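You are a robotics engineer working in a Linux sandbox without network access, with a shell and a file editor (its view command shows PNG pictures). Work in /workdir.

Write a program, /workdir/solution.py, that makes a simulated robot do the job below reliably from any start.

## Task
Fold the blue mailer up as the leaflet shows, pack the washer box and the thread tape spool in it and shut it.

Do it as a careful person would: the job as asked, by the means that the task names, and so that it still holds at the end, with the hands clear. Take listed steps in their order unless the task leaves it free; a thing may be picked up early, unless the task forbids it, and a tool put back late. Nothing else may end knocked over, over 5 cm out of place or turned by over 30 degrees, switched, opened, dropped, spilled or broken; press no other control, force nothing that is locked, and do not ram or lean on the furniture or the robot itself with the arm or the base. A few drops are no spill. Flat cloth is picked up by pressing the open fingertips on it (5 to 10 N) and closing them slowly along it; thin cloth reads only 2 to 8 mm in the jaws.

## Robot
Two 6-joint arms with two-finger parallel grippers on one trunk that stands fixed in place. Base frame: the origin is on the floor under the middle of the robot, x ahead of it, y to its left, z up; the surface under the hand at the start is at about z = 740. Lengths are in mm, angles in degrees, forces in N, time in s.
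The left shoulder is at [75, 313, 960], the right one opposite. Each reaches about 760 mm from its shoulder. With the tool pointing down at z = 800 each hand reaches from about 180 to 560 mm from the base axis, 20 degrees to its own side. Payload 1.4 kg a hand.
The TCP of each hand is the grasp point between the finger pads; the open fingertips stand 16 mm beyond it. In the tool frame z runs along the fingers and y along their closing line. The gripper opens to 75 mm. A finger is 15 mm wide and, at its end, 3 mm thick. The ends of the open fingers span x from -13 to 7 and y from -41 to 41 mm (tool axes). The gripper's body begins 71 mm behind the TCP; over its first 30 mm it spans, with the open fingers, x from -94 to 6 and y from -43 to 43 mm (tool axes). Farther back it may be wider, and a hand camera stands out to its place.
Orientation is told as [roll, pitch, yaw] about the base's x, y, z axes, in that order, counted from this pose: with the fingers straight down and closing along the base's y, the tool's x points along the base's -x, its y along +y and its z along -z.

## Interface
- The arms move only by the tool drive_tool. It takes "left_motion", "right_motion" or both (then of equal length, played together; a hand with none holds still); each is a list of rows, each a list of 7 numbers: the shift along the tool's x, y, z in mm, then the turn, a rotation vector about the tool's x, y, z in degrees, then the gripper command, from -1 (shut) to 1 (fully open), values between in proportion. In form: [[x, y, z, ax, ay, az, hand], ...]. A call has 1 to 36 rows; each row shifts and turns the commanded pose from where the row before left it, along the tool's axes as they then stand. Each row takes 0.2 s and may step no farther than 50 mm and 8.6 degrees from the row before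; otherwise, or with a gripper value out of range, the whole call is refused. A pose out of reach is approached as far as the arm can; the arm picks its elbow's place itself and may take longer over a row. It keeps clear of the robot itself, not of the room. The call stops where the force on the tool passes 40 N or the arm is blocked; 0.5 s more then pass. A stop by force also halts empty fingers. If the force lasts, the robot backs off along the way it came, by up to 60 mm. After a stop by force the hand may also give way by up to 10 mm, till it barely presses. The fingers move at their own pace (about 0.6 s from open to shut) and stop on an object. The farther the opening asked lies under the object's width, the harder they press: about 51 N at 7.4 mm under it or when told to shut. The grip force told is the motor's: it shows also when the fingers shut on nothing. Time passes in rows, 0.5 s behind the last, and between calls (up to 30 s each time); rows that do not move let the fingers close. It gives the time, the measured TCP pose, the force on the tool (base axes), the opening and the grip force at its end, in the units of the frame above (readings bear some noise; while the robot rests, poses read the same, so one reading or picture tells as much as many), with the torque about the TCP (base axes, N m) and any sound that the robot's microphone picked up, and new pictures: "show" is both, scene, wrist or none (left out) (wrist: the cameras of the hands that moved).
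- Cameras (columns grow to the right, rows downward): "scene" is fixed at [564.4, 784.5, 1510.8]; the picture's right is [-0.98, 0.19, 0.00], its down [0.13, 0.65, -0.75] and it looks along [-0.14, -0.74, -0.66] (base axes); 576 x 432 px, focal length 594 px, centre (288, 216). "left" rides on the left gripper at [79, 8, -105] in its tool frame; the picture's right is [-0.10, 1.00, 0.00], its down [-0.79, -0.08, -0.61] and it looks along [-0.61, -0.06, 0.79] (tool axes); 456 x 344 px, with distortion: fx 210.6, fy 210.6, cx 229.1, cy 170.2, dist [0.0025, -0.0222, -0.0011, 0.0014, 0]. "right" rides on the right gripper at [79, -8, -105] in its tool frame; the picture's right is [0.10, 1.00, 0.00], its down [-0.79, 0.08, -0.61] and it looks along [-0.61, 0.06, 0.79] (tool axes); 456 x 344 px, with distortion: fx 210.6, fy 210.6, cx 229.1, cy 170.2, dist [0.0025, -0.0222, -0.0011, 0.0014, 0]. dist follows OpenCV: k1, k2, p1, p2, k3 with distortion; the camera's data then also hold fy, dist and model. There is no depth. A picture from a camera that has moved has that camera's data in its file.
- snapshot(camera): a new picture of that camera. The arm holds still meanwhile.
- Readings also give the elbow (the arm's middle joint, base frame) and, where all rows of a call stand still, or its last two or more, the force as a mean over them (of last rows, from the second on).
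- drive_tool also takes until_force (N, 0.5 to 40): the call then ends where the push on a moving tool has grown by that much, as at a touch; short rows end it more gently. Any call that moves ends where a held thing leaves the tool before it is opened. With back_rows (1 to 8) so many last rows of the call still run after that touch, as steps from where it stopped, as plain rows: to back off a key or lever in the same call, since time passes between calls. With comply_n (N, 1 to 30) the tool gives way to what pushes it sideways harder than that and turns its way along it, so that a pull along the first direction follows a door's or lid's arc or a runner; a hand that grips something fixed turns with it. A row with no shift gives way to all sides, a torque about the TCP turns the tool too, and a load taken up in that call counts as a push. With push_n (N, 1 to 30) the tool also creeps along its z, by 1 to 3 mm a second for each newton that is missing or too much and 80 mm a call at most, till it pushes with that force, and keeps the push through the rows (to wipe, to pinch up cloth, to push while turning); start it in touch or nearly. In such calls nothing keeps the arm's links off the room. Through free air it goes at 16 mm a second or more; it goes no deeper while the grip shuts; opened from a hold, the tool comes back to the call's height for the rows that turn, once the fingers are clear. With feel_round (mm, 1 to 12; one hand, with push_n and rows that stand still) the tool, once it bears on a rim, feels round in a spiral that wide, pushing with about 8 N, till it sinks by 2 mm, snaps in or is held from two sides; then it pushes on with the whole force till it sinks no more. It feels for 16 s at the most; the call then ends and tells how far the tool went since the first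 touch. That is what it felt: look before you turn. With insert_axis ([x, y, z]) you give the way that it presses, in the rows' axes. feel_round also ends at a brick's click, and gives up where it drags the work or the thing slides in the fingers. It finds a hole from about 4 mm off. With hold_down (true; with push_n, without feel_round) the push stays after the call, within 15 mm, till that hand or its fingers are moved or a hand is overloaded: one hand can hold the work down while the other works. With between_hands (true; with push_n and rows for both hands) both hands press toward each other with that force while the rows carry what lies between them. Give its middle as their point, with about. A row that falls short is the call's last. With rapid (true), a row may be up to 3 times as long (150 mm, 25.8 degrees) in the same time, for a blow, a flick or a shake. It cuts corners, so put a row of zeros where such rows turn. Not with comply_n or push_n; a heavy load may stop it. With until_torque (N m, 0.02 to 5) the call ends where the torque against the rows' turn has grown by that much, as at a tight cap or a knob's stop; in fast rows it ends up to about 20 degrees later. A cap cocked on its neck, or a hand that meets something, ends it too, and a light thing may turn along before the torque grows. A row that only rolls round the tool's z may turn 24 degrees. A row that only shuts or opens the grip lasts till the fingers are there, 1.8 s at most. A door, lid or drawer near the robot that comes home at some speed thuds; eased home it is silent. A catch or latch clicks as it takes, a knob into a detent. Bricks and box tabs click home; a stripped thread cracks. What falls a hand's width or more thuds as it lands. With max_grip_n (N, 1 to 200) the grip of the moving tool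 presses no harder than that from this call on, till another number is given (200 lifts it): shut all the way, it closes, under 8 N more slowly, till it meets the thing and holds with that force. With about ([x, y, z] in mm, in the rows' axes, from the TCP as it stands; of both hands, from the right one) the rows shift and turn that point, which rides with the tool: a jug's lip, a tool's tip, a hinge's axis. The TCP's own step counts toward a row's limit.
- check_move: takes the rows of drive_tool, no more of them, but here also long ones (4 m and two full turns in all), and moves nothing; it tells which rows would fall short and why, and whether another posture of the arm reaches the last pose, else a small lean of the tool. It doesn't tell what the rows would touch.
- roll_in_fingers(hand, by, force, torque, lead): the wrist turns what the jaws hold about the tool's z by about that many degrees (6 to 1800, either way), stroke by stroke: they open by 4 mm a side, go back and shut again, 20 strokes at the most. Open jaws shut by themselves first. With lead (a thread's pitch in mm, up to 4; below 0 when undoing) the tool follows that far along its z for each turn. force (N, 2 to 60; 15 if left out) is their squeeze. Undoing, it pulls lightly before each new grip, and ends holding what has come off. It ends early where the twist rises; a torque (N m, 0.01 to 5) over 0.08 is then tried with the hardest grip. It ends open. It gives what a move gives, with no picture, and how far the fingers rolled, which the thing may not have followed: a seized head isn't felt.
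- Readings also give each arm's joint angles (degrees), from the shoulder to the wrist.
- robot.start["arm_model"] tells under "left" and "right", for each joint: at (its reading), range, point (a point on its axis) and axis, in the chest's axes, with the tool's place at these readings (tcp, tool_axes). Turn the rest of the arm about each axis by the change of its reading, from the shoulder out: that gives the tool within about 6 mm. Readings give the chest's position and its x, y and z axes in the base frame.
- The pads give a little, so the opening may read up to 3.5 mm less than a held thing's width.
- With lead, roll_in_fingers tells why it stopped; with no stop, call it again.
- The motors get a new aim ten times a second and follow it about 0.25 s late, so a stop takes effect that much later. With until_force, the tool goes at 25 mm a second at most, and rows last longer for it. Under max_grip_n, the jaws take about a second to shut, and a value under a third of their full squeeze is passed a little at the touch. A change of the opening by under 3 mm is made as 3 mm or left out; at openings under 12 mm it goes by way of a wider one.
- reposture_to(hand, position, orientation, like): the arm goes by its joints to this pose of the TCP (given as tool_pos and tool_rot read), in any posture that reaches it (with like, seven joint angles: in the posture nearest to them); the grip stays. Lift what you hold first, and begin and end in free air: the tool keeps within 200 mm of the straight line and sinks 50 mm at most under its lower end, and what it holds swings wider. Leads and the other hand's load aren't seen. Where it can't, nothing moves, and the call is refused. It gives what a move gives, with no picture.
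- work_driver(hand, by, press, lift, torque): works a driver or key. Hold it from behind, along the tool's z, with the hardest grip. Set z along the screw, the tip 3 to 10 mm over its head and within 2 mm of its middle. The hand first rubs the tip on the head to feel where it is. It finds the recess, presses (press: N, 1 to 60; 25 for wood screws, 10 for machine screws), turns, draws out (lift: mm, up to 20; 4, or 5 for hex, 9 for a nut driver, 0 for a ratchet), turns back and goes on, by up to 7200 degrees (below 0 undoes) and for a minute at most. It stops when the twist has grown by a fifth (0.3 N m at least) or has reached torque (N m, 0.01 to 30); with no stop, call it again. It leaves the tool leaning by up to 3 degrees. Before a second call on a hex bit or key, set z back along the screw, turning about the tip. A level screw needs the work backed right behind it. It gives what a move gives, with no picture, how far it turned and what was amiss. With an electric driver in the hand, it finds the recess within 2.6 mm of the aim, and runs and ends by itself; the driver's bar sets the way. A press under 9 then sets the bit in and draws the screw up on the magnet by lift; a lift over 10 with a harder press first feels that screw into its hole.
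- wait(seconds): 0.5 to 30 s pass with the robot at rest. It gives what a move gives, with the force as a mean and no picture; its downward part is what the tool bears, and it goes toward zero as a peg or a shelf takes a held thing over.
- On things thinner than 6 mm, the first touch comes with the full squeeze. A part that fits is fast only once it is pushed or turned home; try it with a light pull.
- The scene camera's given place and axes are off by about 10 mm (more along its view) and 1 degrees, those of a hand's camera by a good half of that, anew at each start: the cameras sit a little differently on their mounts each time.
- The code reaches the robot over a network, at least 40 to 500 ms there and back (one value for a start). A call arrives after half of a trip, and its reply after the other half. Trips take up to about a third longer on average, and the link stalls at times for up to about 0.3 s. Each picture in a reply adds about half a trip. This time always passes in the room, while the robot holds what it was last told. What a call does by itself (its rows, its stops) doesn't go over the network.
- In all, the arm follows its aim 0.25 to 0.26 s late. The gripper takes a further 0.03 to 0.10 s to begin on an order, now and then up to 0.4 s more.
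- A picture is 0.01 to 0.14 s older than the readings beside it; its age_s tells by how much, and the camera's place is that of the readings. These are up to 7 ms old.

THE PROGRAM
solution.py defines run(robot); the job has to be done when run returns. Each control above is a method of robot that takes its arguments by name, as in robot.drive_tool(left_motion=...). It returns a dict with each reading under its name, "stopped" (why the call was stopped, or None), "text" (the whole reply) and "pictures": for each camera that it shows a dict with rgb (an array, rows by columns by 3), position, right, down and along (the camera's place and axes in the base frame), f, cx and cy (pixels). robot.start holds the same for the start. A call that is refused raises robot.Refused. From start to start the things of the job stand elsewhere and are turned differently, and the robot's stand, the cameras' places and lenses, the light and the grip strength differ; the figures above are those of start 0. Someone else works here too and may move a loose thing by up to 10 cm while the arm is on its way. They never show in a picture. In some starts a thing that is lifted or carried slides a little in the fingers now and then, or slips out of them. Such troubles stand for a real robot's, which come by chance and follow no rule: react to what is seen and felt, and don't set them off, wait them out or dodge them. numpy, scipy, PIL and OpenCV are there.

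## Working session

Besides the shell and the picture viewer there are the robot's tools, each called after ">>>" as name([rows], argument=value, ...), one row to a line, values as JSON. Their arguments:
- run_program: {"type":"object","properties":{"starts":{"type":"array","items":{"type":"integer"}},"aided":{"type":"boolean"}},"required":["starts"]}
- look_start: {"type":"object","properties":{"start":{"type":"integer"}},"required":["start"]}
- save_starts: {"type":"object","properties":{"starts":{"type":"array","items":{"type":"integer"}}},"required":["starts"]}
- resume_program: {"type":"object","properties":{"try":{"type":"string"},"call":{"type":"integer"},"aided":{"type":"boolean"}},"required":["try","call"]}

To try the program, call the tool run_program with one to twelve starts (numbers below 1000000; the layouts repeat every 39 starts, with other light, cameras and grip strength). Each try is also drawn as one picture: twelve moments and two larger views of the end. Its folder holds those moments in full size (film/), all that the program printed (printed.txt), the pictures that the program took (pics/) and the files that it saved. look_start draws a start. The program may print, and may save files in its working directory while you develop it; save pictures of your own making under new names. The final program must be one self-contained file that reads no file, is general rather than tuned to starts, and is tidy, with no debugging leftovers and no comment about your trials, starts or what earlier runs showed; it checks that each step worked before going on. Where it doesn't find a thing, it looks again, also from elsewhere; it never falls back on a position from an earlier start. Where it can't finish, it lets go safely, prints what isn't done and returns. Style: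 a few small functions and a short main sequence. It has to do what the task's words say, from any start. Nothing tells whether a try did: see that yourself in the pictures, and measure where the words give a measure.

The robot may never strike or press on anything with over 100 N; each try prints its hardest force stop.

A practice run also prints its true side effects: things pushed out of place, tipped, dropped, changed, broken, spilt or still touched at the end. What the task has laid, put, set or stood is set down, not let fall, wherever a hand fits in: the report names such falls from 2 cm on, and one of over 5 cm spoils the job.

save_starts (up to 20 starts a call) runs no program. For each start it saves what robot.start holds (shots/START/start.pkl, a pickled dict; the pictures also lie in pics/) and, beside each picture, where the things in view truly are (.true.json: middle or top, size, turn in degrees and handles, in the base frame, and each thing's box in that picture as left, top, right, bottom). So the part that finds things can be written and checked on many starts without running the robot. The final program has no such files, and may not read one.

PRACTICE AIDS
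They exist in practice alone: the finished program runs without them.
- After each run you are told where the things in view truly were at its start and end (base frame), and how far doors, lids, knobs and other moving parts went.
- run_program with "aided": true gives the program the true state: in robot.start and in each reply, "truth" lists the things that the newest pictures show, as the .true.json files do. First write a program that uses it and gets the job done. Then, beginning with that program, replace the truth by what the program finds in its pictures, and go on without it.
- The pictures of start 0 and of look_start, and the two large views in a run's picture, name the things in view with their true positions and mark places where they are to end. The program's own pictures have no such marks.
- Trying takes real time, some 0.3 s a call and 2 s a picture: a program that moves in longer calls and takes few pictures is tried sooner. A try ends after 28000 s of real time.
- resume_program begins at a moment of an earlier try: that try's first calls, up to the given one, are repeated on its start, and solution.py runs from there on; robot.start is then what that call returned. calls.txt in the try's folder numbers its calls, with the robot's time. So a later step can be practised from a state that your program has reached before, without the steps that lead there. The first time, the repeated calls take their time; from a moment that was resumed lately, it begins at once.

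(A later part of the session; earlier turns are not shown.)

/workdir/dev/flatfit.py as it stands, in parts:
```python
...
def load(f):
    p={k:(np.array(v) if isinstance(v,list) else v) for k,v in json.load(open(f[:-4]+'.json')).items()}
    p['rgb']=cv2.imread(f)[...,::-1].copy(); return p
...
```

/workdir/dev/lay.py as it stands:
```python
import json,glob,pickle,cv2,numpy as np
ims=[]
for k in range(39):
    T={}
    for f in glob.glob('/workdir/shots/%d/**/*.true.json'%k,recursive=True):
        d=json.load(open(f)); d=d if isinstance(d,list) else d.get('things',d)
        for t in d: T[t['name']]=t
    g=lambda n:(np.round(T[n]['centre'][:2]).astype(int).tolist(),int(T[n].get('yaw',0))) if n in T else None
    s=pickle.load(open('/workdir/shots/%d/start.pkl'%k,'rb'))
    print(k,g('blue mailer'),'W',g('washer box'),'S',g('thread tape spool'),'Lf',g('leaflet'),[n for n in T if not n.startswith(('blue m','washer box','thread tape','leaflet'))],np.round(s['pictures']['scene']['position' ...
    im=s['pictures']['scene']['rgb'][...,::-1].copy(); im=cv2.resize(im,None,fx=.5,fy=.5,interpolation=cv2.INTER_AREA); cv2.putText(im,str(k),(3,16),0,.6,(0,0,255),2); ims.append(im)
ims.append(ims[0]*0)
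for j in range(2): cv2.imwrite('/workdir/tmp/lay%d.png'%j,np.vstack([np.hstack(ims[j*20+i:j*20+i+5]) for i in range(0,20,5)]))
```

View /workdir/tmp/a.png

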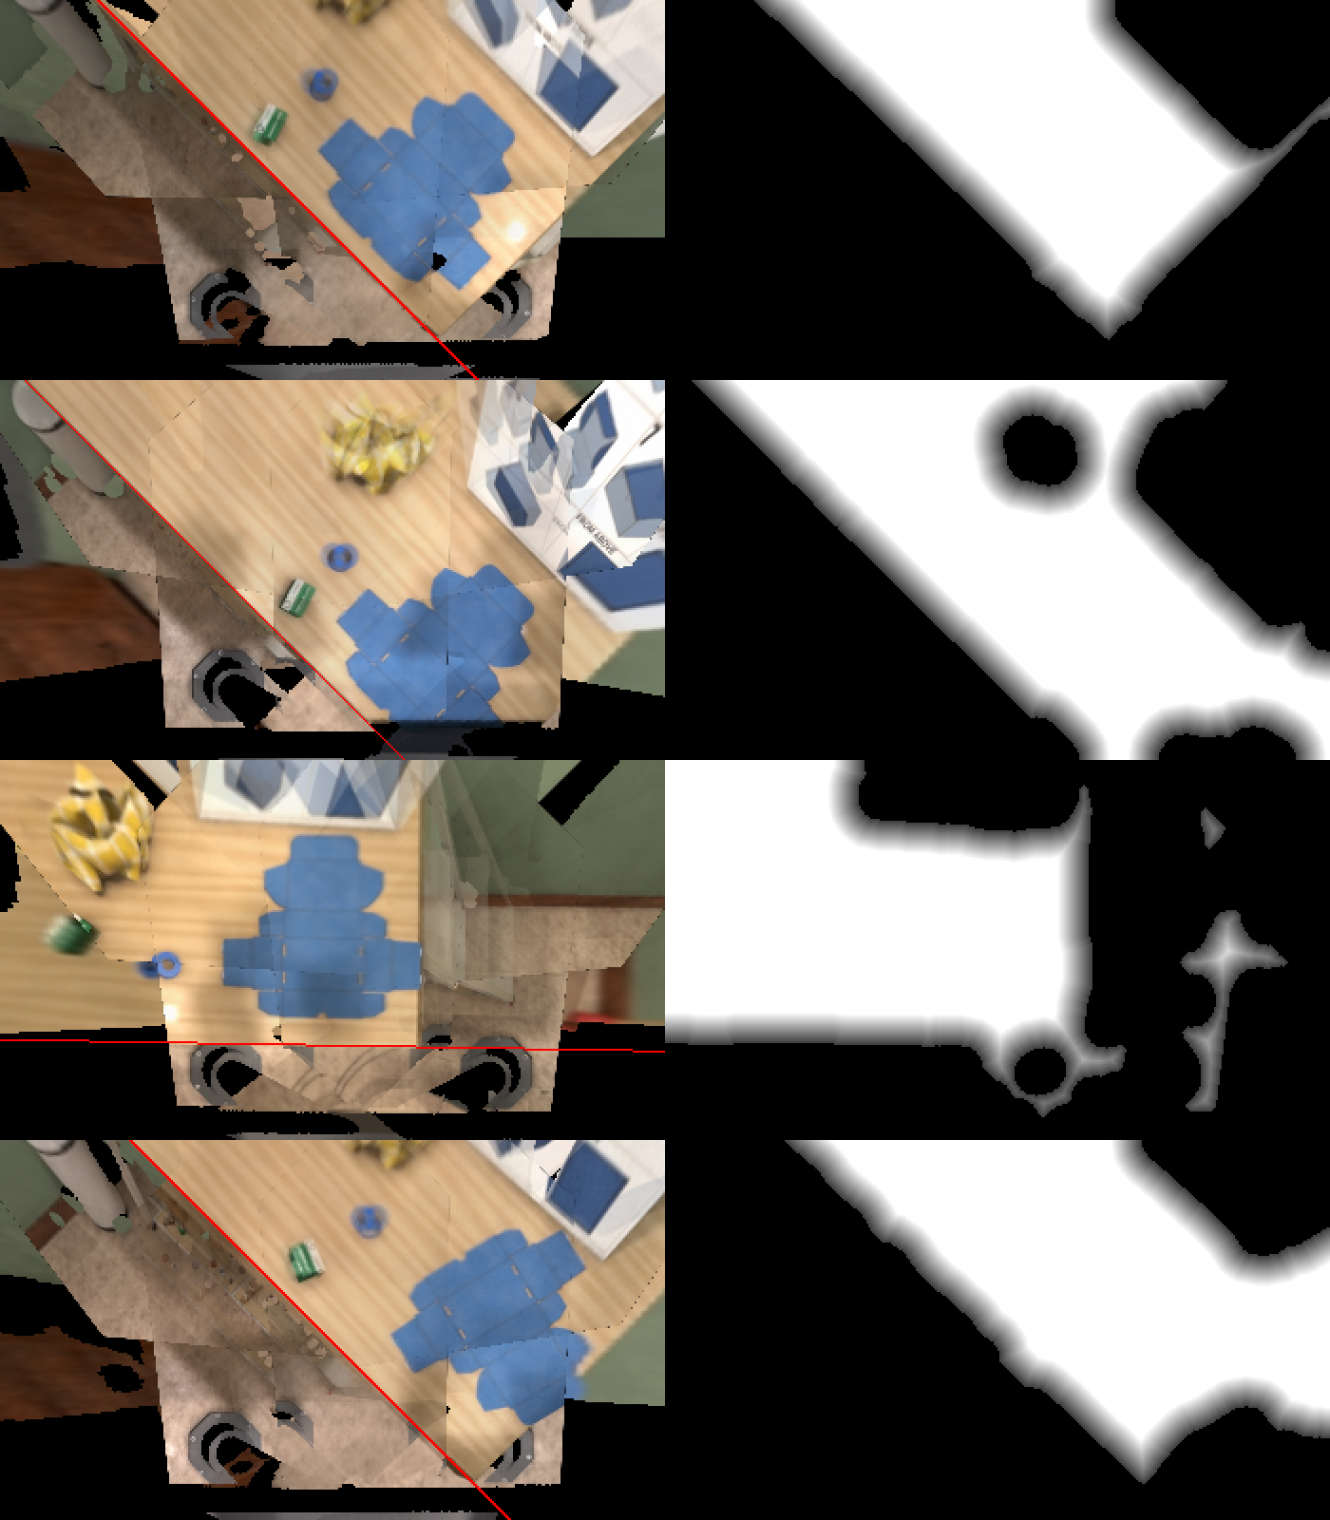

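```bash
cd /workdir; python3 dev/lay.py | cut -c1-130; cat dev/dry.py; cat dev/vm.py; cat src/old/core.py | sed -n '/def exerted/,/^$/p'
```

```text
0 ([364, 16], -137) W ([567, 229], -178) S ([633, 96], 35) Lf None [] [564, 784, 1511]
1 ([354, -14], -127) W ([596, 192], 37) S ([620, 75], 23) Lf None [] [555, 759, 1514]
2 ([339, -33], -106) W ([510, 216], -42) S ([591, 116], 61) Lf None [] [767, 620, 1453]
3 ([441, -101], -108) W ([575, 253], -99) S ([660, 172], 64) Lf None [] [727, 653, 1562]
4 ([519, -269], 121) W ([595, 117], 22) S ([679, -20], 55) Lf None [] [874, 576, 1394]
5 ([301, -83], -118) W ([473, 161], -131) S ([521, 74], 30) Lf None [] [739, 678, 1354]
6 ([299, -219], -46) W ([492, 168], 30) S ([506, 47], 63) Lf None [] [405, 607, 1535]
7 ([354, -116], -115) W ([561, 156], 29) S ([671, 116], 45) Lf None [] [661, 791, 1882]
8 ([454, -163], 119) W ([559, 99], -47) S ([618, -4], 59) Lf None [] [564, 600, 1560]
9 ([386, 10], -135) W ([566, 293], -117) S ([629, 184], 45) Lf None [] [608, 898, 1422]
10 ([355, -5], -106) W ([520, 244], 136) S ([595, 122], 8) Lf None [] [593, 844, 1372]
11 ([315, -202], -135) W ([522, 64], 63) S ([559, -28], 45) Lf None [] [418, 566, 1632]
12 ([251, -128], -139) W ([430, 102], -136) S ([528, 100], 54) Lf None [] [468, 552, 1668]
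13 ([313, -136], -72) W ([462, 164], -13) S ([561, 83], 40) Lf None [] [703, 480, 1586]
14 ([286, -195], -156) W ([489, 172], 140) S ([529, 52], 54) Lf None [] [664, 575, 1580]
15 ([342, -252], -101) W ([477, 71], 105) S ([543, 7], 38) Lf None [] [836, 408, 1538]
16 ([313, -158], -143) W ([473, 117], -73) S ([598, 27], 34) Lf None [] [610, 807, 1811]
17 ([330, -77], -124) W ([499, 156], -113) S ([537, 76], 18) Lf None [] [821, 829, 1801]
18 ([421, -96], -135) W ([581, 189], 152) S ([665, 78], 45) Lf None [] [754, 785, 1384]
19 ([378, -156], -104) W ([542, 63], 133) S ([667, 50], 38) Lf None [] [851, 869, 1738]
20 ([359, -55], -130) W ([575, 137], -140) S ([627, 17], 41) Lf None [] [566, 606, 1352]
21 ([360, -64], -157) W ([484, 232], 34) S ([549, 150], 56) Lf None [] [400, 835, 1375]
22 ([244, -131], -135) W ([404, 137], 151) S ([488, 42], 45) Lf ([554, -441], -135) [] [587, 504, 1507]
23 ([378, 15], -136) W ([581, 196], -99) S ([658, 96], 23) Lf None [] [235, 1028, 2141]
24 ([295, -96], -130) W ([470, 124], 88) S ([530, -3], 36) Lf None [] [982, 773, 1698]
25 ([386, -27], -100) W ([524, 259], 74) S ([589, 122], 12) Lf None [] [-1203, -736, 2115]
26 ([530, 16], 140) W ([545, 233], 72) S ([647, 142], 33) Lf None [] [541, 712, 1558]
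27 ([294, -46], -122) W ([424, 176], 146) S ([514, 58], 58) Lf None [] [-263, -298, 1564]
28 ([277, -183], -124) W ([420, 78], 25) S ([492, 35], 24) Lf None [] [717, 677, 1402]
29 ([482, -197], -167) W ([586, 65], 23) S ([645, -26], 52) Lf None [] [551, 820, 1879]
30 ([416, -2], -166) W ([624, 252], -45) S ([690, 181], 46) Lf None [] [700, 706, 1352]
31 ([354, -127], -173) W ([492, 89], 22) S ([602, -34], 54) Lf None [] [910, 813, 1766]
32 ([312, -102], -172) W ([504, 159], -178) S ([612, 76], 40) Lf None [] [201, 618, 1635]
33 ([437, 83], -90) W ([489, 586], 142) S ([429, 409], 73) Lf None [] [255, 854, 1503]
34 ([306, -292], -122) W ([435, 47], 131) S ([553, 10], 69) Lf None [] [514, 455, 1645]
35 ([297, -203], -148) W ([425, 130], 151) S ([554, 86], 65) Lf None [] [617, 688, 1401]
36 ([421, -81], -70) W ([493, 200], 89) S ([637, 143], 47) Lf None [] [-548, -285, 2165]
37 ([244, -131], -135) W ([383, 83], 145) S ([488, 42], 45) Lf None [] [661, 599, 1495]
38 ([322, -199], -130) W ([488, 138], 106) S ([595, 34], 11) Lf None [] [1064, 387, 1382]
import os,sys
os.chdir('/workdir/dev')
for f in ('core.py','model.py','kit.py','ops.py'): exec(open(f).read())
from scipy.spatial import cKDTree
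np.set_printoptions(precision=0,suppress=True,linewidth=200)
src=open('chk.py').read(); exec(src[src.index('def handpts'):src.index('def chk')]); exec(src[src.index('def both'):])
from functools import lru_cache
HP=lru_cache(None)(handpts)
class Dry(Bot):
    def __init__(s,M,ang,W=None,at=None):
        s.M=M; s.W=M if W is None else W; s.ang=dict(ang); s.n=0; s.skip=set(); s.rows=0
        for k,h in (('L','left'),('R','right')):
            a=Arm.__new__(Arm); a.hand=h; a.aim=home(s.W,-SIDE[h]); a.opening=2.5; setattr(s,k,a)
    def wait(s,t): s.rows+=5*t
    def look(s,tag=''): pass
    def see(s,c=''): pass
    def save(s,n): pass
    def move(s,ways,tag='',**k):
        n=max(len(w) for w in ways.values()); worst={}; fr={n_:inv(s.M@T) for n_,T in panel_frames(s.ang).items()}
        def note(key,v,i):
            if v<worst.get(key,(1e9,))[0]: worst[key]=(v,i)
        for i in range(n):
            aims={a:w[min(i,len(w)-1)] for a,w in ways.items()}; c=max(a.count(m) for a,m in aims.items()); s.rows+=c
            for a,m in aims.items(): m.gap=a.aim.gap if m.gap is None else m.gap
            for t in np.linspace(0,1,min(c,7)+1)[1:]:
                H={}
                for a in (s.L,s.R):
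                    m=aims.get(a,a.aim); q=(1-t)*inverse(a.hand,a.aim.pose)+t*inverse(a.hand,m.pose); T=forward(a.hand,q)[0]
                    H[a]={k_:apply(T,v) for k_,v in HP(round((1-t)*a.aim.gap+t*m.gap)).items()}
                    if a not in aims: continue
                    lee=np.minimum(q-JOINT_RANGE[:,0],JOINT_RANGE[:,1]-q); lee[2]=min(lee[2],(q[2]-22)/2); note('J%d'%(lee.argmin()+1),lee.min(),i+t)
                    for k_,X in H[a].items():
                        note('body',body_distance(X).min(),i+t)
                        if k_!='tip': note(k_+':table',X[:,2].min()-740,i+t)
                        for p in PANELS:
                            if p not in s.skip or k_ not in('tip','fing'): note(k_+':'+p,dist(apply(fr[p],X),PANELS[p][3]).min(),i+t)
                note('other',cKDTree(np.vstack(list(H[s.L].values()))).query(np.vstack(list(H[s.R].values())))[0].min(),i+t)
            for a,m in aims.items(): a.aim=m
        lim=lambda k:60 if k in('other','body') else 10 if k[0]=='J' else 4 if k[:3] in('tip','fin') else 12
        print('%-7s'%(tag or '-'),''.join(a.hand[0] for a in ways),' '.join('%s=%.0f@%.1f'%(k_,v,i) for k_,(v,i) in worst.items() if v<lim(k_)))
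def body_distance(X):
    return np.linalg.norm(np.maximum(abs(X-[30,0,855])-[120,430,40],0),axis=1)
import sys,pickle,cv2,numpy as np,glob,os
# usage: vm.py run cols scale 21s 21l ...
run=glob.glob('/workdir/runs/%03d_*'%int(sys.argv[1].split('_')[0])+(sys.argv[1].split('_')[1] if '_' in sys.argv[1] else ''))[0]; cols,sc=int(sys.argv[2]),float(sys.argv[3]); ims=[]
if os.path.exists('/workdir/tmp/a.png'): os.remove('/workdir/tmp/a.png')
for k in sys.argv[4:]:
    f=glob.glob(run+'/v%03d_%s*.pkl'%(int(k[:-1]),k[-1]))[0]; im=pickle.load(open(f,'rb'))['pic']['rgb'][...,::-1].copy()
    if k[-1]=='s':
        a=[int(v) for v in os.environ.get('CROP','110,60,490,347').split(',')]; im=cv2.resize(im[a[1]:a[3],a[0]:a[2]],(456,344),interpolation=cv2.INTER_CUBIC)
    im=(255*(im/255.)**float(os.environ.get('GAM',.8))).astype(np.uint8)
    im=cv2.resize(im,None,fx=sc,fy=sc,interpolation=cv2.INTER_CUBIC if sc>1 else cv2.INTER_AREA); cv2.putText(im,k,(3,14),0,0.5,(0,0,255),1); ims.append(im)
while len(ims)%cols: ims.append(ims[0]*0)
cv2.imwrite('/workdir/tmp/a.png',np.vstack([np.hstack(ims[i:i+cols]) for i in range(0,len(ims),cols)]))
    def exerted(self):
        """The force at the fingertips, from how far the joints are held back."""
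        held = inverse(self.hand, self.command) - self.lead - self.q
        weight = 1 / (JOINT_LAG * JOINT_STIFFNESS)
        J = forward(self.hand, self.q)[1][:3].T
        return np.linalg.lstsq(J * weight[:, None], held / JOINT_LAG, rcond=None)[0]
```

```bash
cd /workdir; python3 - <<'E'
import json,glob
for f in glob.glob('/workdir/shots/0/**/*.true.json',recursive=True)[:3]:
    d=json.load(open(f)); d=d if isinstance(d,list) else d.get('things',d)
    print(f)
    for t in d: print('  ',t)
E
cat dev/e22.py dev/e23.py dev/e21.py; ls runs/045_start0 | head -30
```

```text
/workdir/shots/0/pics/000_scene.true.json
   {'name': 'blue mailer', 'centre': [364.0, 16.0, 741.0], 'size': [176.0, 108.0, 3.0], 'yaw': -137.0, 'tilt': 0, 'foot_top_z': [740.0, 743.0], 'box': [261, 210, 364, 290]}
   {'name': 'washer box', 'centre': [567.0, 229.0, 749.0], 'size': [65.0, 45.0, 18.0], 'yaw': -178.0, 'tilt': 0, 'foot_top_z': [740.0, 758.0], 'box': [191, 338, 238, 376]}
   {'name': 'blue mailer inside', 'top': [366.0, 13.0, 743.0], 'size': [132.0, 81.0], 'yaw': -137.0}
   {'name': 'thread tape spool', 'centre': [633.0, 96.0, 748.0], 'size': [52.0, 52.0, 16.0], 'yaw': 35.0, 'tilt': 0, 'foot_top_z': [740.0, 756.0], 'box': [151, 283, 183, 313]}
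   {'name': 'blue mailer right outer wall', 'centre': [278.0, -65.0, 741.0], 'moves': 'turns', 'axis': [-0.68, 0.73, 0.0], 'pivot': [299.0, -45.0, 741.0], 'now': -0.0, 'shut_open': [90.0, 0.0], 'box': [316, 195, 379, 232]}
   {'name': 'blue mailer right wall top', 'centre': [254.0, -87.0, 741.0], 'moves': 'turns', 'axis': [-0.68, 0.73, 0.0], 'pivot': [257.0, -85.0, 741.0], 'now': 0.0, 'shut_open': [90.0, 0.0], 'box': [333, 194, 379, 215]}
   {'name': 'blue mailer right front ear', 'centre': [229.0, 1.0, 741.0], 'handles': [[218.0, -15.0, 741.0]], 'moves': 'turns', 'axis': [-0.68, 0.73, 0.0], 'pivot': [244.0, 18.0, 741.0], 'now': -0.0, 'shut_open': [90.0, 0.0], 'box': [364, 220, 394, 245]}
   {'name': 'blue mailer right inner wall', 'centre': [231.0, -109.0, 741.0], 'handles': [[216.0, -123.0, 741.0]], 'moves': 'turns', 'axis': [-0.68, 0.73, 0.0], 'pivot': [252.0, -89.0, 741.0], 'now': 0.0, 'shut_open': [90.0, 0.0], 'box': [336, 181, 391, 214]}
   {'name': 'blue mailer right back ear', 'centre': [340.0, -118.0, 741.0], 'handles': [[324.0, -128.0, 741.0]], 'moves': 'turns', 'axis': [-0.68, 0.73, 0.0], 'pivot': [359.0, -104.0, 741.0], 'now': 0.0, 'shut_open': [90.0, 0.0], 'box': [293, 191, 326, 211]}
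   {'name': 'blue mailer front wall', 'centre': [307.0, 76.0, 741.0], 'moves': 'turns', 'axis': [0.73, 0.68, 0.0], 'pivot': [327.0, 55.0, 741.0], 'now': -0.0, 'shut_open': [90.0, 0.0], 'box': [312, 233, 390, 304]}
   {'name': 'blue mailer back wall', 'centre': [421.0, -45.0, 741.0], 'moves': 'turns', 'axis': [-0.73, -0.68, 0.0], 'pivot': [401.0, -24.0, 741.0], 'now': -0.0, 'shut_open': [90.0, 0.0], 'box': [237, 200, 315, 261]}
   {'name': 'blue mailer right lid wing', 'centre': [405.0, -172.0, 741.0], 'handles': [[398.0, -193.0, 741.0]], 'moves': 'turns', 'axis': [-0.68, 0.73, 0.0], 'pivot': [419.0, -156.0, 741.0], 'now': 0.0, 'shut_open': [90.0, 0.0], 'box': [252, 175, 291, 201]}
   {'name': 'blue mailer lid', 'centre': [476.0, -104.0, 741.0], 'moves': 'turns', 'axis': [-0.73, -0.68, 0.0], 'pivot': [440.0, -66.0, 741.0], 'now': -0.0, 'shut_open': [90.0, 0.0], 'box': [198, 183, 288, 245]}
   {'name': 'blue mailer left front ear', 'centre': [387.0, 149.0, 741.0], 'handles': [[403.0, 159.0, 741.0]], 'moves': 'turns', 'axis': [0.68, -0.73, 0.0], 'pivot': [368.0, 135.0, 741.0], 'now': -0.0, 'shut_open': [90.0, 0.0], 'box': [298, 288, 339, 318]}
   {'name': 'blue mailer left outer wall', 'centre': [449.0, 96.0, 741.0], 'moves': 'turns', 'axis': [0.68, -0.73, 0.0], 'pivot': [428.0, 76.0, 741.0], 'now': -0.0, 'shut_open': [90.0, 0.0], 'box': [240, 262, 311, 311]}
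   {'name': 'blue mailer left back ear', 'centre': [499.0, 30.0, 741.0], 'handles': [[509.0, 46.0, 741.0]], 'moves': 'turns', 'axis': [0.68, -0.73, 0.0], 'pivot': [483.0, 13.0, 741.0], 'now': 0.0, 'shut_open': [90.0, 0.0], 'box': [227, 248, 261, 276]}
/workdir/shots/0/pics/000_right.true.json
   {'name': 'blue mailer', 'centre': [364.0, 16.0, 741.0], 'size': [176.0, 108.0, 3.0], 'yaw': -137.0, 'tilt': 0, 'foot_top_z': [740.0, 743.0], 'box': [204, 69, 311, 178]}
   {'name': 'washer box', 'centre': [567.0, 229.0, 749.0], 'size': [65.0, 45.0, 18.0], 'yaw': -178.0, 'tilt': 0, 'foot_top_z': [740.0, 758.0]}
   {'name': 'blue mailer inside', 'top': [366.0, 13.0, 743.0], 'size': [132.0, 81.0], 'yaw': -137.0}
   {'name': 'thread tape spool', 'centre': [633.0, 96.0, 748.0], 'size': [52.0, 52.0, 16.0], 'yaw': 35.0, 'tilt': 0, 'foot_top_z': [740.0, 756.0], 'box': [263, 222, 285, 239]}
   {'name': 'blue mailer right outer wall', 'centre': [278.0, -65.0, 741.0], 'moves': 'turns', 'axis': [-0.68, 0.73, 0.0], 'pivot': [299.0, -45.0, 741.0], 'now': -0.0, 'shut_open': [90.0, 0.0], 'box': [177, 31, 259, 113]}
   {'name': 'blue mailer right wall top', 'centre': [254.0, -87.0, 741.0], 'moves': 'turns', 'axis': [-0.68, 0.73, 0.0], 'pivot': [257.0, -85.0, 741.0], 'now': 0.0, 'shut_open': [90.0, 0.0], 'box': [177, 30, 233, 84]}
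   {'name': 'blue mailer right front ear', 'centre': [229.0, 1.0, 741.0], 'handles': [[218.0, -15.0, 741.0]], 'moves': 'turns', 'axis': [-0.68, 0.73, 0.0], 'pivot': [244.0, 18.0, 741.0], 'now': -0.0, 'shut_open': [90.0, 0.0], 'box': [243, 18, 294, 69]}
   {'name': 'blue mailer right inner wall', 'centre': [231.0, -109.0, 741.0], 'handles': [[216.0, -123.0, 741.0]], 'moves': 'turns', 'axis': [-0.68, 0.73, 0.0], 'pivot': [252.0, -89.0, 741.0], 'now': 0.0, 'shut_open': [90.0, 0.0], 'box': [147, -11, 230, 81]}
   {'name': 'blue mailer right back ear', 'centre': [340.0, -118.0, 741.0], 'handles': [[324.0, -128.0, 741.0]], 'moves': 'turns', 'axis': [-0.68, 0.73, 0.0], 'pivot': [359.0, -104.0, 741.0], 'now': 0.0, 'shut_open': [90.0, 0.0], 'box': [167, 94, 204, 134]}
   {'name': 'blue mailer front wall', 'centre': [307.0, 76.0, 741.0], 'moves': 'turns', 'axis': [0.73, 0.68, 0.0], 'pivot': [327.0, 55.0, 741.0], 'now': -0.0, 'shut_open': [90.0, 0.0], 'box': [260, 42, 341, 148]}
   {'name': 'blue mailer back wall', 'centre': [421.0, -45.0, 741.0], 'moves': 'turns', 'axis': [-0.73, -0.68, 0.0], 'pivot': [401.0, -24.0, 741.0], 'now': -0.0, 'shut_open': [90.0, 0.0], 'box': [181, 114, 262, 190]}
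   {'name': 'blue mailer right lid wing', 'centre': [405.0, -172.0, 741.0], 'handles': [[398.0, -193.0, 741.0]], 'moves': 'turns', 'axis': [-0.68, 0.73, 0.0], 'pivot': [419.0, -156.0, 741.0], 'now': 0.0, 'shut_open': [90.0, 0.0], 'box': [134, 132, 183, 160]}
   {'name': 'blue mailer lid', 'centre': [476.0, -104.0, 741.0], 'moves': 'turns', 'axis': [-0.73, -0.68, 0.0], 'pivot': [440.0, -66.0, 741.0], 'now': -0.0, 'shut_open': [90.0, 0.0], 'box': [169, 137, 237, 208]}
   {'name': 'blue mailer left front ear', 'centre': [387.0, 149.0, 741.0], 'handles': [[403.0, 159.0, 741.0]], 'moves': 'turns', 'axis': [0.68, -0.73, 0.0], 'pivot': [368.0, 135.0, 741.0], 'now': -0.0, 'shut_open': [90.0, 0.0], 'box': [312, 132, 344, 164]}
   {'name': 'blue mailer left outer wall', 'centre': [449.0, 96.0, 741.0], 'moves': 'turns', 'axis': [0.68, -0.73, 0.0], 'pivot': [428.0, 76.0, 741.0], 'now': -0.0, 'shut_open': [90.0, 0.0], 'box': [263, 149, 324, 193]}
   {'name': 'blue mailer left back ear', 'centre': [499.0, 30.0, 741.0], 'handles': [[509.0, 46.0, 741.0]], 'moves': 'turns', 'axis': [0.68, -0.73, 0.0], 'pivot': [483.0, 13.0, 741.0], 'now': 0.0, 'shut_open': [90.0, 0.0], 'box': [240, 177, 272, 199]}
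/workdir/shots/0/pics/000_left.true.json
   {'name': 'blue mailer', 'centre': [364.0, 16.0, 741.0], 'size': [176.0, 108.0, 3.0], 'yaw': -137.0, 'tilt': 0, 'foot_top_z': [740.0, 743.0], 'box': [-23, 108, 70, 190]}
   {'name': 'washer box', 'centre': [567.0, 229.0, 749.0], 'size': [65.0, 45.0, 18.0], 'yaw': -178.0, 'tilt': 0, 'foot_top_z': [740.0, 758.0]}
   {'name': 'blue mailer inside', 'top': [366.0, 13.0, 743.0], 'size': [132.0, 81.0], 'yaw': -137.0}
   {'name': 'thread tape spool', 'centre': [633.0, 96.0, 748.0], 'size': [52.0, 52.0, 16.0], 'yaw': 35.0, 'tilt': 0, 'foot_top_z': [740.0, 756.0]}
   {'name': 'blue mailer right outer wall', 'centre': [278.0, -65.0, 741.0], 'moves': 'turns', 'axis': [-0.68, 0.73, 0.0], 'pivot': [299.0, -45.0, 741.0], 'now': -0.0, 'shut_open': [90.0, 0.0], 'box': [-45, 90, -15, 148]}
   {'name': 'blue mailer right wall top', 'centre': [254.0, -87.0, 741.0], 'moves': 'turns', 'axis': [-0.68, 0.73, 0.0], 'pivot': [257.0, -85.0, 741.0], 'now': 0.0, 'shut_open': [90.0, 0.0], 'box': [-47, 93, -40, 131]}
   {'name': 'blue mailer right front ear', 'centre': [229.0, 1.0, 741.0], 'handles': [[218.0, -15.0, 741.0]], 'moves': 'turns', 'axis': [-0.68, 0.73, 0.0], 'pivot': [244.0, 18.0, 741.0], 'now': -0.0, 'shut_open': [90.0, 0.0], 'box': [-37, 77, -9, 113]}
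   {'name': 'blue mailer right inner wall', 'centre': [231.0, -109.0, 741.0], 'handles': [[216.0, -123.0, 741.0]], 'moves': 'turns', 'axis': [-0.68, 0.73, 0.0], 'pivot': [252.0, -89.0, 741.0], 'now': 0.0, 'shut_open': [90.0, 0.0], 'box': [-48, 91, -42, 130]}
   {'name': 'blue mailer right back ear', 'centre': [340.0, -118.0, 741.0], 'handles': [[324.0, -128.0, 741.0]], 'moves': 'turns', 'axis': [-0.68, 0.73, 0.0], 'pivot': [359.0, -104.0, 741.0], 'now': 0.0, 'shut_open': [90.0, 0.0], 'box': [-42, 136, -21, 164]}
   {'name': 'blue mailer front wall', 'centre': [307.0, 76.0, 741.0], 'moves': 'turns', 'axis': [0.73, 0.68, 0.0], 'pivot': [327.0, 55.0, 741.0], 'now': -0.0, 'shut_open': [90.0, 0.0], 'box': [-16, 86, 79, 162]}
   {'name': 'blue mailer back wall', 'centre': [421.0, -45.0, 741.0], 'moves': 'turns', 'axis': [-0.73, -0.68, 0.0], 'pivot': [401.0, -24.0, 741.0], 'now': -0.0, 'shut_open': [90.0, 0.0], 'box': [-24, 147, 53, 202]}
   {'name': 'blue mailer right lid wing', 'centre': [405.0, -172.0, 741.0], 'handles': [[398.0, -193.0, 741.0]], 'moves': 'turns', 'axis': [-0.68, 0.73, 0.0], 'pivot': [419.0, -156.0, 741.0], 'now': 0.0, 'shut_open': [90.0, 0.0], 'box': [-41, 164, -20, 189]}
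   {'name': 'blue mailer lid', 'centre': [476.0, -104.0, 741.0], 'moves': 'turns', 'axis': [-0.73, -0.68, 0.0], 'pivot': [440.0, -66.0, 741.0], 'now': -0.0, 'shut_open': [90.0, 0.0], 'box': [-25, 167, 44, 221]}
   {'name': 'blue mailer left front ear', 'centre': [387.0, 149.0, 741.0], 'handles': [[403.0, 159.0, 741.0]], 'moves': 'turns', 'axis': [0.68, -0.73, 0.0], 'pivot': [368.0, 135.0, 741.0], 'now': -0.0, 'shut_open': [90.0, 0.0], 'box': [69, 145, 97, 172]}
   {'name': 'blue mailer left outer wall', 'centre': [449.0, 96.0, 741.0], 'moves': 'turns', 'axis': [0.68, -0.73, 0.0], 'pivot': [428.0, 76.0, 741.0], 'now': -0.0, 'shut_open': [90.0, 0.0], 'box': [55, 162, 96, 203]}
   {'name': 'blue mailer left back ear', 'centre': [499.0, 30.0, 741.0], 'handles': [[509.0, 46.0, 741.0]], 'moves': 'turns', 'axis': [0.68, -0.73, 0.0], 'pivot': [483.0, 13.0, 741.0], 'now': 0.0, 'shut_open': [90.0, 0.0], 'box': [47, 189, 73, 208]}
def tab(b):
    a=b.ang; al,be,ga=a['outerL'],a['topL'],a['innerL']; p=np.array([88.2,0,1.5])+58*u2(al)+7*u2(al+be)+58.9*u2(al+be+ga); print('       tab %.1f %.1f %.1f  x %.2f z %.2f'%(al,be,ga,p[0],p[2]),'back',a['back'],'front',a['front'],b.last['time_s'])
def run(robot):
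    b=resume(robot,'031_start0/st_p.pkl'); L=b.L; F=sided(b.M,-1); b.hinges=lambda:tab(b)
    at=lambda g,z=22,f=0:hem_aim(F,[89.7-g-3,0,z] if g>10 else [84.7-3,0,z],0,g,[0,0,-f])
    b.go(L,at(27,24,1),at(30,20,1),at(31,18,1),tag=None,max_grip_n=10)
    b.go(L,at(20,18,1),at(0,18,1),at(0,18,1),at(0,18,1),show='wrist',tag='light')
    b.go(L,at(0,18,24),show='wrist',tag='f24')
    for i in range(3):
        b.wait(2); b.see('left')
    b.go(L,at(0,18,31),show='wrist',tag='f31')
    for i in range(2):
        b.wait(2); b.see('left')
    b.go(L,at(0,15,3),show='wrist',tag='f3')
    b.go(L,at(14,13,3),at(18,13,2),show='wrist',tag='18')
def tab(b):
    a=b.ang; al,be,ga=a['outerL'],a['topL'],a['innerL']; p=np.array([88.2,0,1.5])+58*u2(al)+7*u2(al+be)+58.9*u2(al+be+ga); print('       tab %.1f %.1f %.1f  x %.2f z %.2f'%(al,be,ga,p[0],p[2]),'back',a['back'],'front',a['front'],b.last['time_s'])
def run(robot):
    b=resume(robot,'037_start0/st_87.pkl'); L=b.L; F=sided(b.M,-1); b.hinges=lambda:tab(b); b.n=93
    at=lambda g,z=22,f=0:hem_aim(F,[89.7-g-3,0,z] if g>10 else [84.7-3,0,z],0,g,[0,0,-f])
    b.go(L,at(0,10,2),show='wrist',tag='f2')
    o=lambda z:hem_aim(F,[65,0,z],0,36,pace=25)
    b.go(L,at(18,12,1),o(15),o(85),show='both',tag='open'); b.M=b.Mt; F=sided(b.M,-1)
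    top=lambda z,f=0,pace=20:aim(F,[80,0,z],[0,0,1],[1,0,0],40,force=[0,0,-f],pace=pace)
    b.go(L,top(85),top(63,2,10),show='both',tag='touch')
    for f in (12,20,26,32):
        b.go(L,top(61,f),show='wrist',tag='f%d'%f); print(b.last['left_contact_force']); b.wait(1); b.see('left')
    b.go(L,top(62,2),top(80),show='both',tag='up')
def tab(b):
    a=b.ang; al,be,ga=a['outerL'],a['topL'],a['innerL']; p=np.array([88.2,0,1.5])+58*u2(al)+7*u2(al+be)+58.9*u2(al+be+ga); print('       tab %.1f %.1f %.1f'%(al,be,ga),p[[0,2]],'back',a['back'],'front',a['front'])
def run(robot):
    b=resume(robot,'031_start0/st_p.pkl'); L=b.L; F=sided(b.M,-1); b.hinges=lambda:tab(b)
    at=lambda g,z=22,f=0:hem_aim(F,[89.7-g-3,0,z] if g>10 else [84.7-3,0,z],0,g,[0,0,-f])
    b.go(L,at(27,24,1),at(30,16,2),at(31,10,2),show='wrist',tag='low',max_grip_n=10)
    b.go(L,at(20,10,2),show='wrist',tag='20')
    b.go(L,at(0,10,2),at(0,10,2),at(0,10,2),show='wrist',tag='light')
    for z,f in ((10,10),(9,16),(8,20)):
        b.go(L,at(0,z,f),show='wrist',tag='f%d'%f)
    b.go(L,at(0,10,2),at(18,10,2),show='wrist',tag='18',max_grip_n=18)
    b.go(L,at(0,10,2),at(0,10,2),at(0,10,2),show='wrist',tag='mid')
    b.go(L,at(0,9,22),show='wrist',tag='f22')
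    b.go(L,at(0,10,2),at(14,10),at(18,10),at(24,10),at(32,10),show='wrist',tag='open')
calls.txt
film
film.png
pics
printed.txt
solution.py
st_188.pkl
st_189.pkl
st_192.pkl
st_195.pkl
st_199.pkl
v188_right.pkl
v188_scene.pkl
v189_right.pkl
v189_scene.pkl
v191_right.pkl
v193_left.pkl
v194_right.pkl
v195_scene.pkl
v197_left.pkl
v198_right.pkl
v199_scene.pkl
```

```bash
cd /workdir; for i in 14 15 16 17 18 19 20; do echo "--- e$i"; grep -v "^def tab\|a=b.ang" dev/e$i.py; done; for r in 038 039 040; do echo "--- $r"; sed -n '/^def run/,$p' runs/${r}_start0/solution.py; done; cut -c1-170 runs/039_start0/printed.txt | head -70
```

```text
--- e14
def run(robot):
    b=resume(robot,'026_start0/st_front.pkl'); L,R=b.L,b.R
    W=b.W; b.W=W@frame(turn(UP,-10)); take(b,-1); leave(b,-1); b.W=W; b.look()
    overfold_back(b); b.look('back'); b.save('walls')
    take(b,-1); ear(b,1,-1); ear(b,1,1); go_home(b,1); leave(b,-1); b.look('earsR'); b.save('earsR')
--- e15
def run(robot):
    b=resume(robot,'027_start0/st_walls.pkl'); L,R=b.L,b.R; b.ang['back']=77
    take(b,-1); ear(b,1,-1); b.ang['back']=77; ear(b,1,1); go_home(b,1); leave(b,-1); b.look('earsR'); b.ang.update(back=77,front=81)
    take(b,1); ear(b,-1,-1); b.ang['back']=77; ear(b,-1,1); go_home(b,-1); b.look('ears'); b.M=b.W; b.save('ears')
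    hem(b,-1); leave(b,1); b.look('hemL'); b.save('hemL')
--- e16
def run(robot):
    b=resume(robot,'028_start0/st_ears.pkl'); L,R=b.L,b.R
    hem(b,-1); print(b.last['text']); leave(b,1); b.look('hemL'); b.save('hemL')
--- e17
def run(robot):
    b=resume(robot,'028_start0/st_ears.pkl'); seq(b)
def seq(b):
    raise_side(b,-1); roll(b,-1,((45,50,40),(70,48,40),(100,45,39))); b.ang.update(outerL=90,topL=65,innerL=35); b.save('half')
    leave(b,1); steady_lid(b,1); b.ang['back']=92
    roll(b,-1,((115,42,38),(130,38,37),(145,33,36),(160,28,34)),show='both'); hem_pinch(b,-1)
    go_home(b,1,lid_aim(b.M,1,84,50),lid_aim(b.M,1,84,50,out=80),lid_aim(b.M,1,88,50,out=95)); b.look('hemL'); b.save('hemL')
--- e18
def run(robot):
    b=resume(robot,'030_start0/st_half.pkl'); L=b.L; F=sided(b.M,-1)
    leave(b,1); steady_lid(b,1)
    roll(b,-1,((115,42,38),(130,38,37),(145,33,36),(160,30,32))); b.save('p')
    at=lambda g,z=22,f=0:hem_aim(F,[89.7-g,0,z] if g>10 else [84.7,0,z],0,g,[0,0,-f])
    b.go(L,at(14,28,4),show='wrist',tag='p14')
    b.go(L,at(0,28,6),at(0,28,6),show='wrist',tag='light',max_grip_n=10)
    for f in (12,18,24,30):
        b.go(L,at(0,26,f),show='wrist',tag='f%d'%f)
        if L.pose()[2,3]<752: break
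    print(b.last['text'][:200])
    b.go(L,at(0,18,0),at(30,18),show='both',tag='open')
--- e19
def run(robot):
    b=resume(robot,'031_start0/st_p.pkl'); L=b.L; F=sided(b.M,-1)
    at=lambda g,z=22,f=0:hem_aim(F,[89.7-g,0,z] if g>10 else [84.7,0,z],0,g,[0,0,-f])
    b.go(L,at(20,20,1),at(18,12,1),show='wrist',tag='p18')
    for g in (14,11,0):
        b.go(L,at(g,12,3),at(g,12,3),show='wrist',tag='p%d'%g,max_grip_n=20)
    b.go(L,at(16,12),at(22,12),show='wrist',tag='open')
    b.go(L,hem_aim(F,[74,0,12],0,22),hem_aim(F,[74,0,80],0,22),show='both',tag='up'); b.save('up')
    top=lambda z,f=0:aim(F,[84.7,0,z],[0,-.2,1],[1,-1,0],0,force=[0,0,-f])
    b.go(L,top(80),top(66),top(62,5),show='both',tag='f5')
    for f in (12,20,28): b.go(L,top(61,f),show='wrist',tag='f%d'%f)
    b.go(L,top(62),top(90),show='both',tag='off')
--- e20
def run(robot):
    b=resume(robot,'031_start0/st_p.pkl'); L=b.L; F=sided(b.M,-1)
    at=lambda g,z=22,f=0:hem_aim(F,[89.7-g-3,0,z] if g>10 else [84.7-3,0,z],0,g,[0,0,-f])
    b.go(L,at(16,28,1),at(0,28,1),at(0,28,1),show='wrist',tag='hard',max_grip_n=40)
    b.go(L,at(0,28,2),at(0,28,2),at(0,28,2),show='wrist',tag='light',max_grip_n=8)
    for z,f in ((26,10),(22,14),(18,16),(14,16)):
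        b.go(L,at(0,z,f),show='wrist',tag='f%d'%f)
    b.go(L,at(0,14,0),show='wrist',tag='ease',max_grip_n=3)
    b.go(L,at(14,14),at(18,14),at(24,14),at(32,14),show='both',tag='open')
--- 038
def run(robot):
    b=resume(robot,'037_start0/st_87.pkl'); L=b.L; F=sided(b.M,-1); b.hinges=lambda:tab(b); b.n=93
    at=lambda g,z=22,f=0:hem_aim(F,[89.7-g-3,0,z] if g>10 else [84.7-3,0,z],0,g,[0,0,-f])
    b.go(L,at(0,10,2),show='wrist',tag='f2')
    o=lambda z:hem_aim(F,[65,0,z],0,36,pace=25)
    b.go(L,at(18,12,1),o(15),o(85),show='both',tag='open'); b.M=b.Mt; F=sided(b.M,-1)
    top=lambda z,f=0,pace=20:aim(F,[80,0,z],[0,0,1],[1,0,0],40,force=[0,0,-f],pace=pace)
    b.go(L,top(85),top(63,2,10),show='both',tag='touch')
    for f in (12,20,26,32):
        b.go(L,top(61,f),show='wrist',tag='f%d'%f); print(b.last['left_contact_force']); b.wait(1); b.see('left')
    b.go(L,top(62,2),top(80),show='both',tag='up')
--- 039
def run(robot):
    b=resume(robot,'038_start0/st_109.pkl'); b.hinges=lambda:tab(b)
    go_home(b,-1,shifted(b.L.aim,[0,0,30])); free_lid(b,1); b.look('one')
    take(b,-1); raise_side(b,1); b.see('right'); roll(b,1,ROLL); b.see('right'); leave(b,-1); hem_pinch(b,1); b.look('caught'); ridge(b,1); b.look('two'); b.save('two')
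--- 040
def run(robot):
    b=resume(robot,'039_start0/st_129.pkl'); b.hinges=lambda:tab(b)
    hem_pinch(b,1); b.look('caught'); ridge(b,1); b.look('two'); b.save('two')
look one 114
   L 89.5 88.9 90.4 x 80.5 z 0.81   R 0.0 0.9 1.0 x 212.1 z 3.56 back 87.1 front 87.9 278.5 [392.0, 3.0, 741.0] -93.0
#115 take l p [-41.5 -54.5  34.2] e [-3.1 -5.3 -1.3] r [-1.  0. -0.] F [ 1.2  0.9 -3.6] o 3.0 g 11.6
#119 raise r p [100.8  -2.3  84.2] e [-0.2 -2.3 -1.1] r [-1.  0.  0.] F [-1.2  0.4 -0.5] o 53.8 g 0.1
   L 89.5 88.8 90.5 x 80.5 z 0.82   R 85.7 7.4 6.6 x 82.2 z 124.38 back 87.8 front 89.3 294.5 [395.0, 1.0, 742.0] -90.0
#121 roll45 r p [77.4  0.4 70.5] e [ 3.1  0.4 -2.3] r [-0. -0. -1.] F [-3.1  0.7 -2. ] o 53.8 g 0.0
#122 roll70 r p [70.5  0.1 64.2] e [ 1.9  0.1 -0.2] r [ 0.  0. -0.] F [-2.5  0.6 -3.2] o 53.8 g 0.0
#123 roll100 r p [66.6  0.5 52. ] e [-0.4  0.5 -0.1] r [ 0.  0. -0.] F [ 0.5 -0.7 -1.1] o 47.8 g 0.2
#124 roll115 r p [67.2  0.5 45.9] e [-1.3  0.5  0.4] r [0. 1. 0.] F [ 0.6 -0.6 -1.5] o 44.8 g 0.3
#125 roll130 r p [67.3  1.1 41.3] e [-3.9  1.1  2.2] r [1. 1. 0.] F [ 0.9 -0.6 -2. ] o 37.8 g 0.9
#126 roll145 r p [70.3  0.5 35. ] e [-4.3  0.5  1.8] r [0. 1. 0.] F [ 0.9 -0.3 -2.1] o 31.0 g 0.9
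#127 roll160 r p [76.9  1.3 30.4] e [-2.3  1.3 -0.2] r [1. 1. 0.] F [ 0.7 -1.1 -2.1] o 21.2 g 1.8
   L 89.5 88.8 90.5 x 80.5 z 0.82   R 90.4 99.3 58.9 x 59.4 z 3.48 back 87.8 front 89.3 303.0 [396.0, 2.0, 741.0] -89.0
#131 pinch r p [77.7  3.5 16.4] e [-5.3  3.5  2.4] r [ 1.  1. -0.] F [ 0.7 -0.3 -2.3] o 23.5 g 8.0
   L 89.5 88.8 90.5 x 80.5 z 0.82   R 89.0 93.1 69.2 x 63.3 z 3.44 back 87.9 front 89.3 311.0 [397.0, 1.0, 741.0] -90.0
#132 down r p [78.2  2.1 11.8] e [-4.8  2.1 -1.2] r [0. 2. 0.] F [  1.3   2.6 -14.8] o 24.0 g 9.7
   L 89.5 88.8 90.5 x 80.5 z 0.82   R 89.0 93.1 69.3 x 63.4 z 3.41 back 87.9 front 89.3 313.0 [397.0, 1.0, 741.0] -90.0
   L 89.5 88.8 90.5 x 80.5 z 0.82   R 89.0 93.0 69.3 x 63.3 z 3.46 back 87.9 front 89.3 313.0 [397.0, 1.0, 741.0] -90.0
look caught 139
   L 89.5 88.8 90.5 x 80.5 z 0.82   R 88.1 87.6 60.3 x 50.2 z 11.16 back 87.9 front 89.3 319.2 [391.0, -20.0, 775.0] -89.0
#140 ridge r p [ 75.6 -22.1  36.8] e [ -4.4 -22.1 -24.2] r [-8.  4.  0.] F [ 0.9  1.7 -7.3] o 10.8 g 50.8
   L 89.5 88.8 90.5 x 80.5 z 0.82   R 90.5 78.4 102.0 x 81.7 z 1.95 back 86.9 front 89.3 325.0 [285.0, -110.0, 759.0] 0.0
look two 145
   L 89.5 88.8 90.5 x 80.5 z 0.82   R 89.6 79.2 100.0 x 80.5 z 1.97 back 87.3 front 89.3 333.0 [303.0, -119.0, 741.0] -2.0
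== saved two call 145
```

```bash
cd /workdir; cut -c1-170 runs/040_start0/printed.txt | head -40; cut -c1-170 runs/031_start0/printed.txt | head -40; python3 - <<'E'
import pickle
d=pickle.load(open('/workdir/runs/045_start0/v188_right.pkl','rb')); print({k:v for k,v in d['pic'].items() if k!='rgb'})
s=pickle.load(open('/workdir/shots/3/start.pkl','rb')); print({k:v for k,v in s.items() if k not in('pictures','arm_model','text')})
E
```

```text
#130 floor r p [71.  -1.1  5.4] e [ 3.3 -1.1  1.4] r [ 0. -0. -0.] F [-0.4  1.  -4.1] o 36.8 g 1.0
   L 89.5 88.8 90.5 x 80.5 z 0.82   R 88.8 97.8 53.5 x 53.1 z 7.62 back 87.9 front 89.3 309.6 [395.0, -1.0, 741.0] -90.0
#131 up r p [70.3 -0.9  7.5] e [ 2.6 -0.9 -2.9] r [ 0. -0. -0.] F [-0.1 -0.7  0.4] o 36.8 g 1.6
   L 89.5 88.8 90.5 x 80.5 z 0.82   R 88.7 97.7 53.5 x 53.0 z 7.75 back 87.9 front 89.3 310.7 [395.0, -1.0, 742.0] -90.0
#132 pinch r p [84.5 -2.8  7.9] e [ 1.5 -2.8 -2.4] r [-0.  0. -0.] F [ 0.4 -0.8  1.7] o 21.8 g 5.5
   L 89.5 88.8 90.5 x 80.5 z 0.82   R 88.9 82.4 84.8 x 68.2 z 3.37 back 88.0 front 89.3 312.4 [392.0, -6.0, 742.0] -90.0
#133 pinch20 r p [84.4 -2.9  8. ] e [ 1.4 -2.9 -2.4] r [-0.  0.  0.] F [ 0.3 -0.6  1.1] o 9.2 g 17.9
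   L 89.5 88.8 90.5 x 80.5 z 0.82   R 89.7 77.1 103.1 x 81.6 z 2.20 back 87.7 front 88.6 313.5 [392.0, 1.0, 744.0] -90.0
#134 down r p [87.7 -6.7  4.2] e [ 4.7 -6.7 -6.1] r [-1. -0.  0.] F [  0.6   3.5 -16.8] o 8.8 g 33.6
   L 89.5 88.8 90.5 x 80.5 z 0.82   R 89.8 77.4 102.9 x 81.7 z 2.15 back 87.8 front 88.6 315.5 [390.0, -2.0, 742.0] -90.0
   L 89.5 88.8 90.5 x 80.5 z 0.82   R 89.8 77.5 102.9 x 81.8 z 2.14 back 87.8 front 88.6 315.5 [390.0, -2.0, 742.0] -90.0
#137 18 r p [84.2 -3.4  5.6] e [ 6.5 -3.4 -4.8] r [-1. -1. -1.] F [-0.4  0.3 -1.4] o 17.5 g 0.1
   L 89.5 88.8 90.5 x 80.5 z 0.82   R 89.6 79.4 99.8 x 80.5 z 1.95 back 87.8 front 88.6 320.6 [393.0, 0.0, 741.0] -90.0
look caught 141
   L 89.5 88.8 90.5 x 80.5 z 0.82   R 89.6 79.6 99.6 x 80.5 z 1.92 back 87.8 front 88.6 322.2 [394.0, 2.0, 741.0] -90.0
  TEXT 142 heard: click, click ['stopped', 'text', 'time_s', "right joints allow a turn about the tool's z of", 'heard', 'truth', 'pictures']
#142 ridge r p [81.6 -5.  58.2] e [ 1.6 -5.  -2.8] r [-1.  0. -0.] F [  0.1   2.9 -22.7] o 0.0 g 39.7
   L 89.5 88.7 90.5 x 80.4 z 0.83   R 90.4 89.2 91.3 x 81.7 z 0.65 back 89.2 front 89.3 328.1 [394.0, 2.0, 741.0] -90.0
look two 147
   L 89.5 88.7 90.5 x 80.4 z 0.83   R 89.5 89.0 90.3 x 80.5 z 0.79 back 89.3 front 89.3 335.7 [394.0, 2.0, 741.0] -90.0
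== saved two call 147
#80 lid r p [ 62.1  51.  110.8] e [ 0.1  1.  -2.6] r [-1. -0. -0.] F [-0.6  0.8  0.3] o 7.2 g 0.6
       back=87 bearL=90 bearR=83 fearL=93 fearR=88? front=81 innerL=35 outerL=90 topL=65 [399.0, -2.0, 741.0] -93.0 0
#81 roll115 l p [-67.6  -0.2  46.8] e [ 0.9 -0.2  1.3] r [ 0. -0.  0.] F [-0.   0.2 -2.9] o 43.5 g 0.4
#82 roll130 l p [-68.   -1.2  39.5] e [ 3.1 -1.2  0.4] r [-0. -1. -0.] F [-0.4  0.4 -2.8] o 38.5 g 0.6
#83 roll145 l p [-71.1  -2.4  32.3] e [ 3.5 -2.4 -0.8] r [-0. -0. -0.] F [-0.2  0.9 -3.8] o 29.0 g 1.3
#84 roll160 l p [-77.1  -3.4  28.3] e [ 2.1 -3.4 -2.3] r [-0. -0. -0.] F [-0.3  0.3 -3.9] o 21.8 g 0.6
== saved p call 84
#85 p14 l p [-77.5  -5.7  27.1] e [ 5.2 -5.7 -0.9] r [-1. -1. -1.] F [-1.2  0.8 -2.7] o 15.8 g 7.3
       back=86 bearL=89 bearR=83 fearL=89 fearR=88? front=82 innerL=90 outerL=89 topL=79 [396.0, -5.0, 741.0] -93.0 0
#86 light l p [-79.   -5.2  27. ] e [ 5.7 -5.2 -1. ] r [-1. -2. -1.] F [-1.5  0.1 -4.3] o 15.5 g 7.0
       back=87 bearL=89 bearR=83 fearL=89 fearR=88? front=82 innerL=91 outerL=89 topL=79 [396.0, -5.0, 741.0] -93.0 0
#87 f12 l p [-79.1  -7.5  23.8] e [ 5.6 -7.5 -2.2] r [-2. -2. -1.] F [ -1.3   0.7 -10.8] o 15.8 g 8.2
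       back=87 bearL=89 bearR=83 fearL=89 fearR=88? front=82 innerL=91 outerL=89 topL=79 [396.0, -5.0, 741.0] -93.0 0
#88 f18 l p [-79.6 -11.   19. ] e [  5.1 -11.   -7. ] r [-2. -2. -1.] F [ -1.8  -0.3 -15. ] o 16.0 g 8.9
       back=87 bearL=89 bearR=83 fearL=89 fearR=88? front=82 innerL=91 outerL=89 topL=79 [396.0, -5.0, 741.0] -93.0 0
#89 f24 l p [-94.5 -33.   -0.5] e [ -9.8 -33.  -26.5] r [-7.  1. -1.] F [ -2.9  -2.7 -13.7] o 15.2 g 4.4
       back=82 bearL=90 bearR=83 fearL=90 fearR=88? front=82 innerL=104 outerL=90 topL=70 [381.0, 9.0, 741.0] -91.0 0
time_s: 240.5
left_tool_pos: [358.6, 85.3, 759.7]
left_tool_rot: [-0.7, -27.3, -2.4]
left_contact_force: [1.4, -2.5, 16.7]
left_ft_torque: [-0.04, -0.04, 0.06]
left_opening: 15.2
left_grasp_force: 4.4
#90 open l p [-77.6  -2.7  18.3] e [-2.9 -2.7  0.3] r [-0.  0.  0.] F [ 0.3  0.4 -0.6] o 30.0 g 0.1
       back=83 bearL=90 bearR=83 fearL=90 fearR=88? front=82 innerL=107 outerL=90 topL=70 [387.0, 3.0, 742.0] -93.0 0
{'position': array([288.7, -89.1, 900.8]), 'right': array([-0.8599, -0.108 , -0.4988]), 'down': array([-0.4247,  0.6931,  0.5823]), 'along': array([ 0.2829,  0.7126, -0.6419]), 'f': 210.6, 'cx': 229.1, 'cy': 170.2, 'fy': 210.6, 'dist': array([ 0.0025, -0.0222, -0.0011,  0.0014,  0.    ]), 'model': 'radial', 'age_s': 0.044}
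{'stopped': None, 'time_s': 0.0, 'left_tool_pos': [317.2, 538.0, 952.3], 'left_tool_rot': [0.8, -0.2, 0.2], 'left_contact_force': [-0.5, -0.7, 0.2], 'left_ft_torque': [0.04, 0.02, -0.01], 'left_opening': 75.0, 'left_grasp_force': 0.0, 'left_joint angles': [-38.1, 24.5, 0.0, 81.0, 73.9, 90.5, -37.9], 'left_elbow': [162.0, 380.1, 1200.2], 'right_tool_pos': [321.9, -91.4, 952.2], 'right_tool_rot': [-0.1, -0.5, 0.4], 'right_contact_force': [0.1, -0.3, -0.2], 'right_ft_torque': [-0.02, -0.03, 0.01], 'right_opening': 75.0, 'right_grasp_force': 0.0, 'right_joint angles': [34.5, 21.5, 0.0, 85.1, 73.0, 90.4, 34.1], 'right_elbow': [155.8, -234.0, 1206.1], 'chest position': [-0.1, 0.0, 960.1], 'chest axes': [[1.0, -0.0002, 0.0], [0.0002, 1.0, 0.0], [0.0, 0.0, 1.0]]}
```

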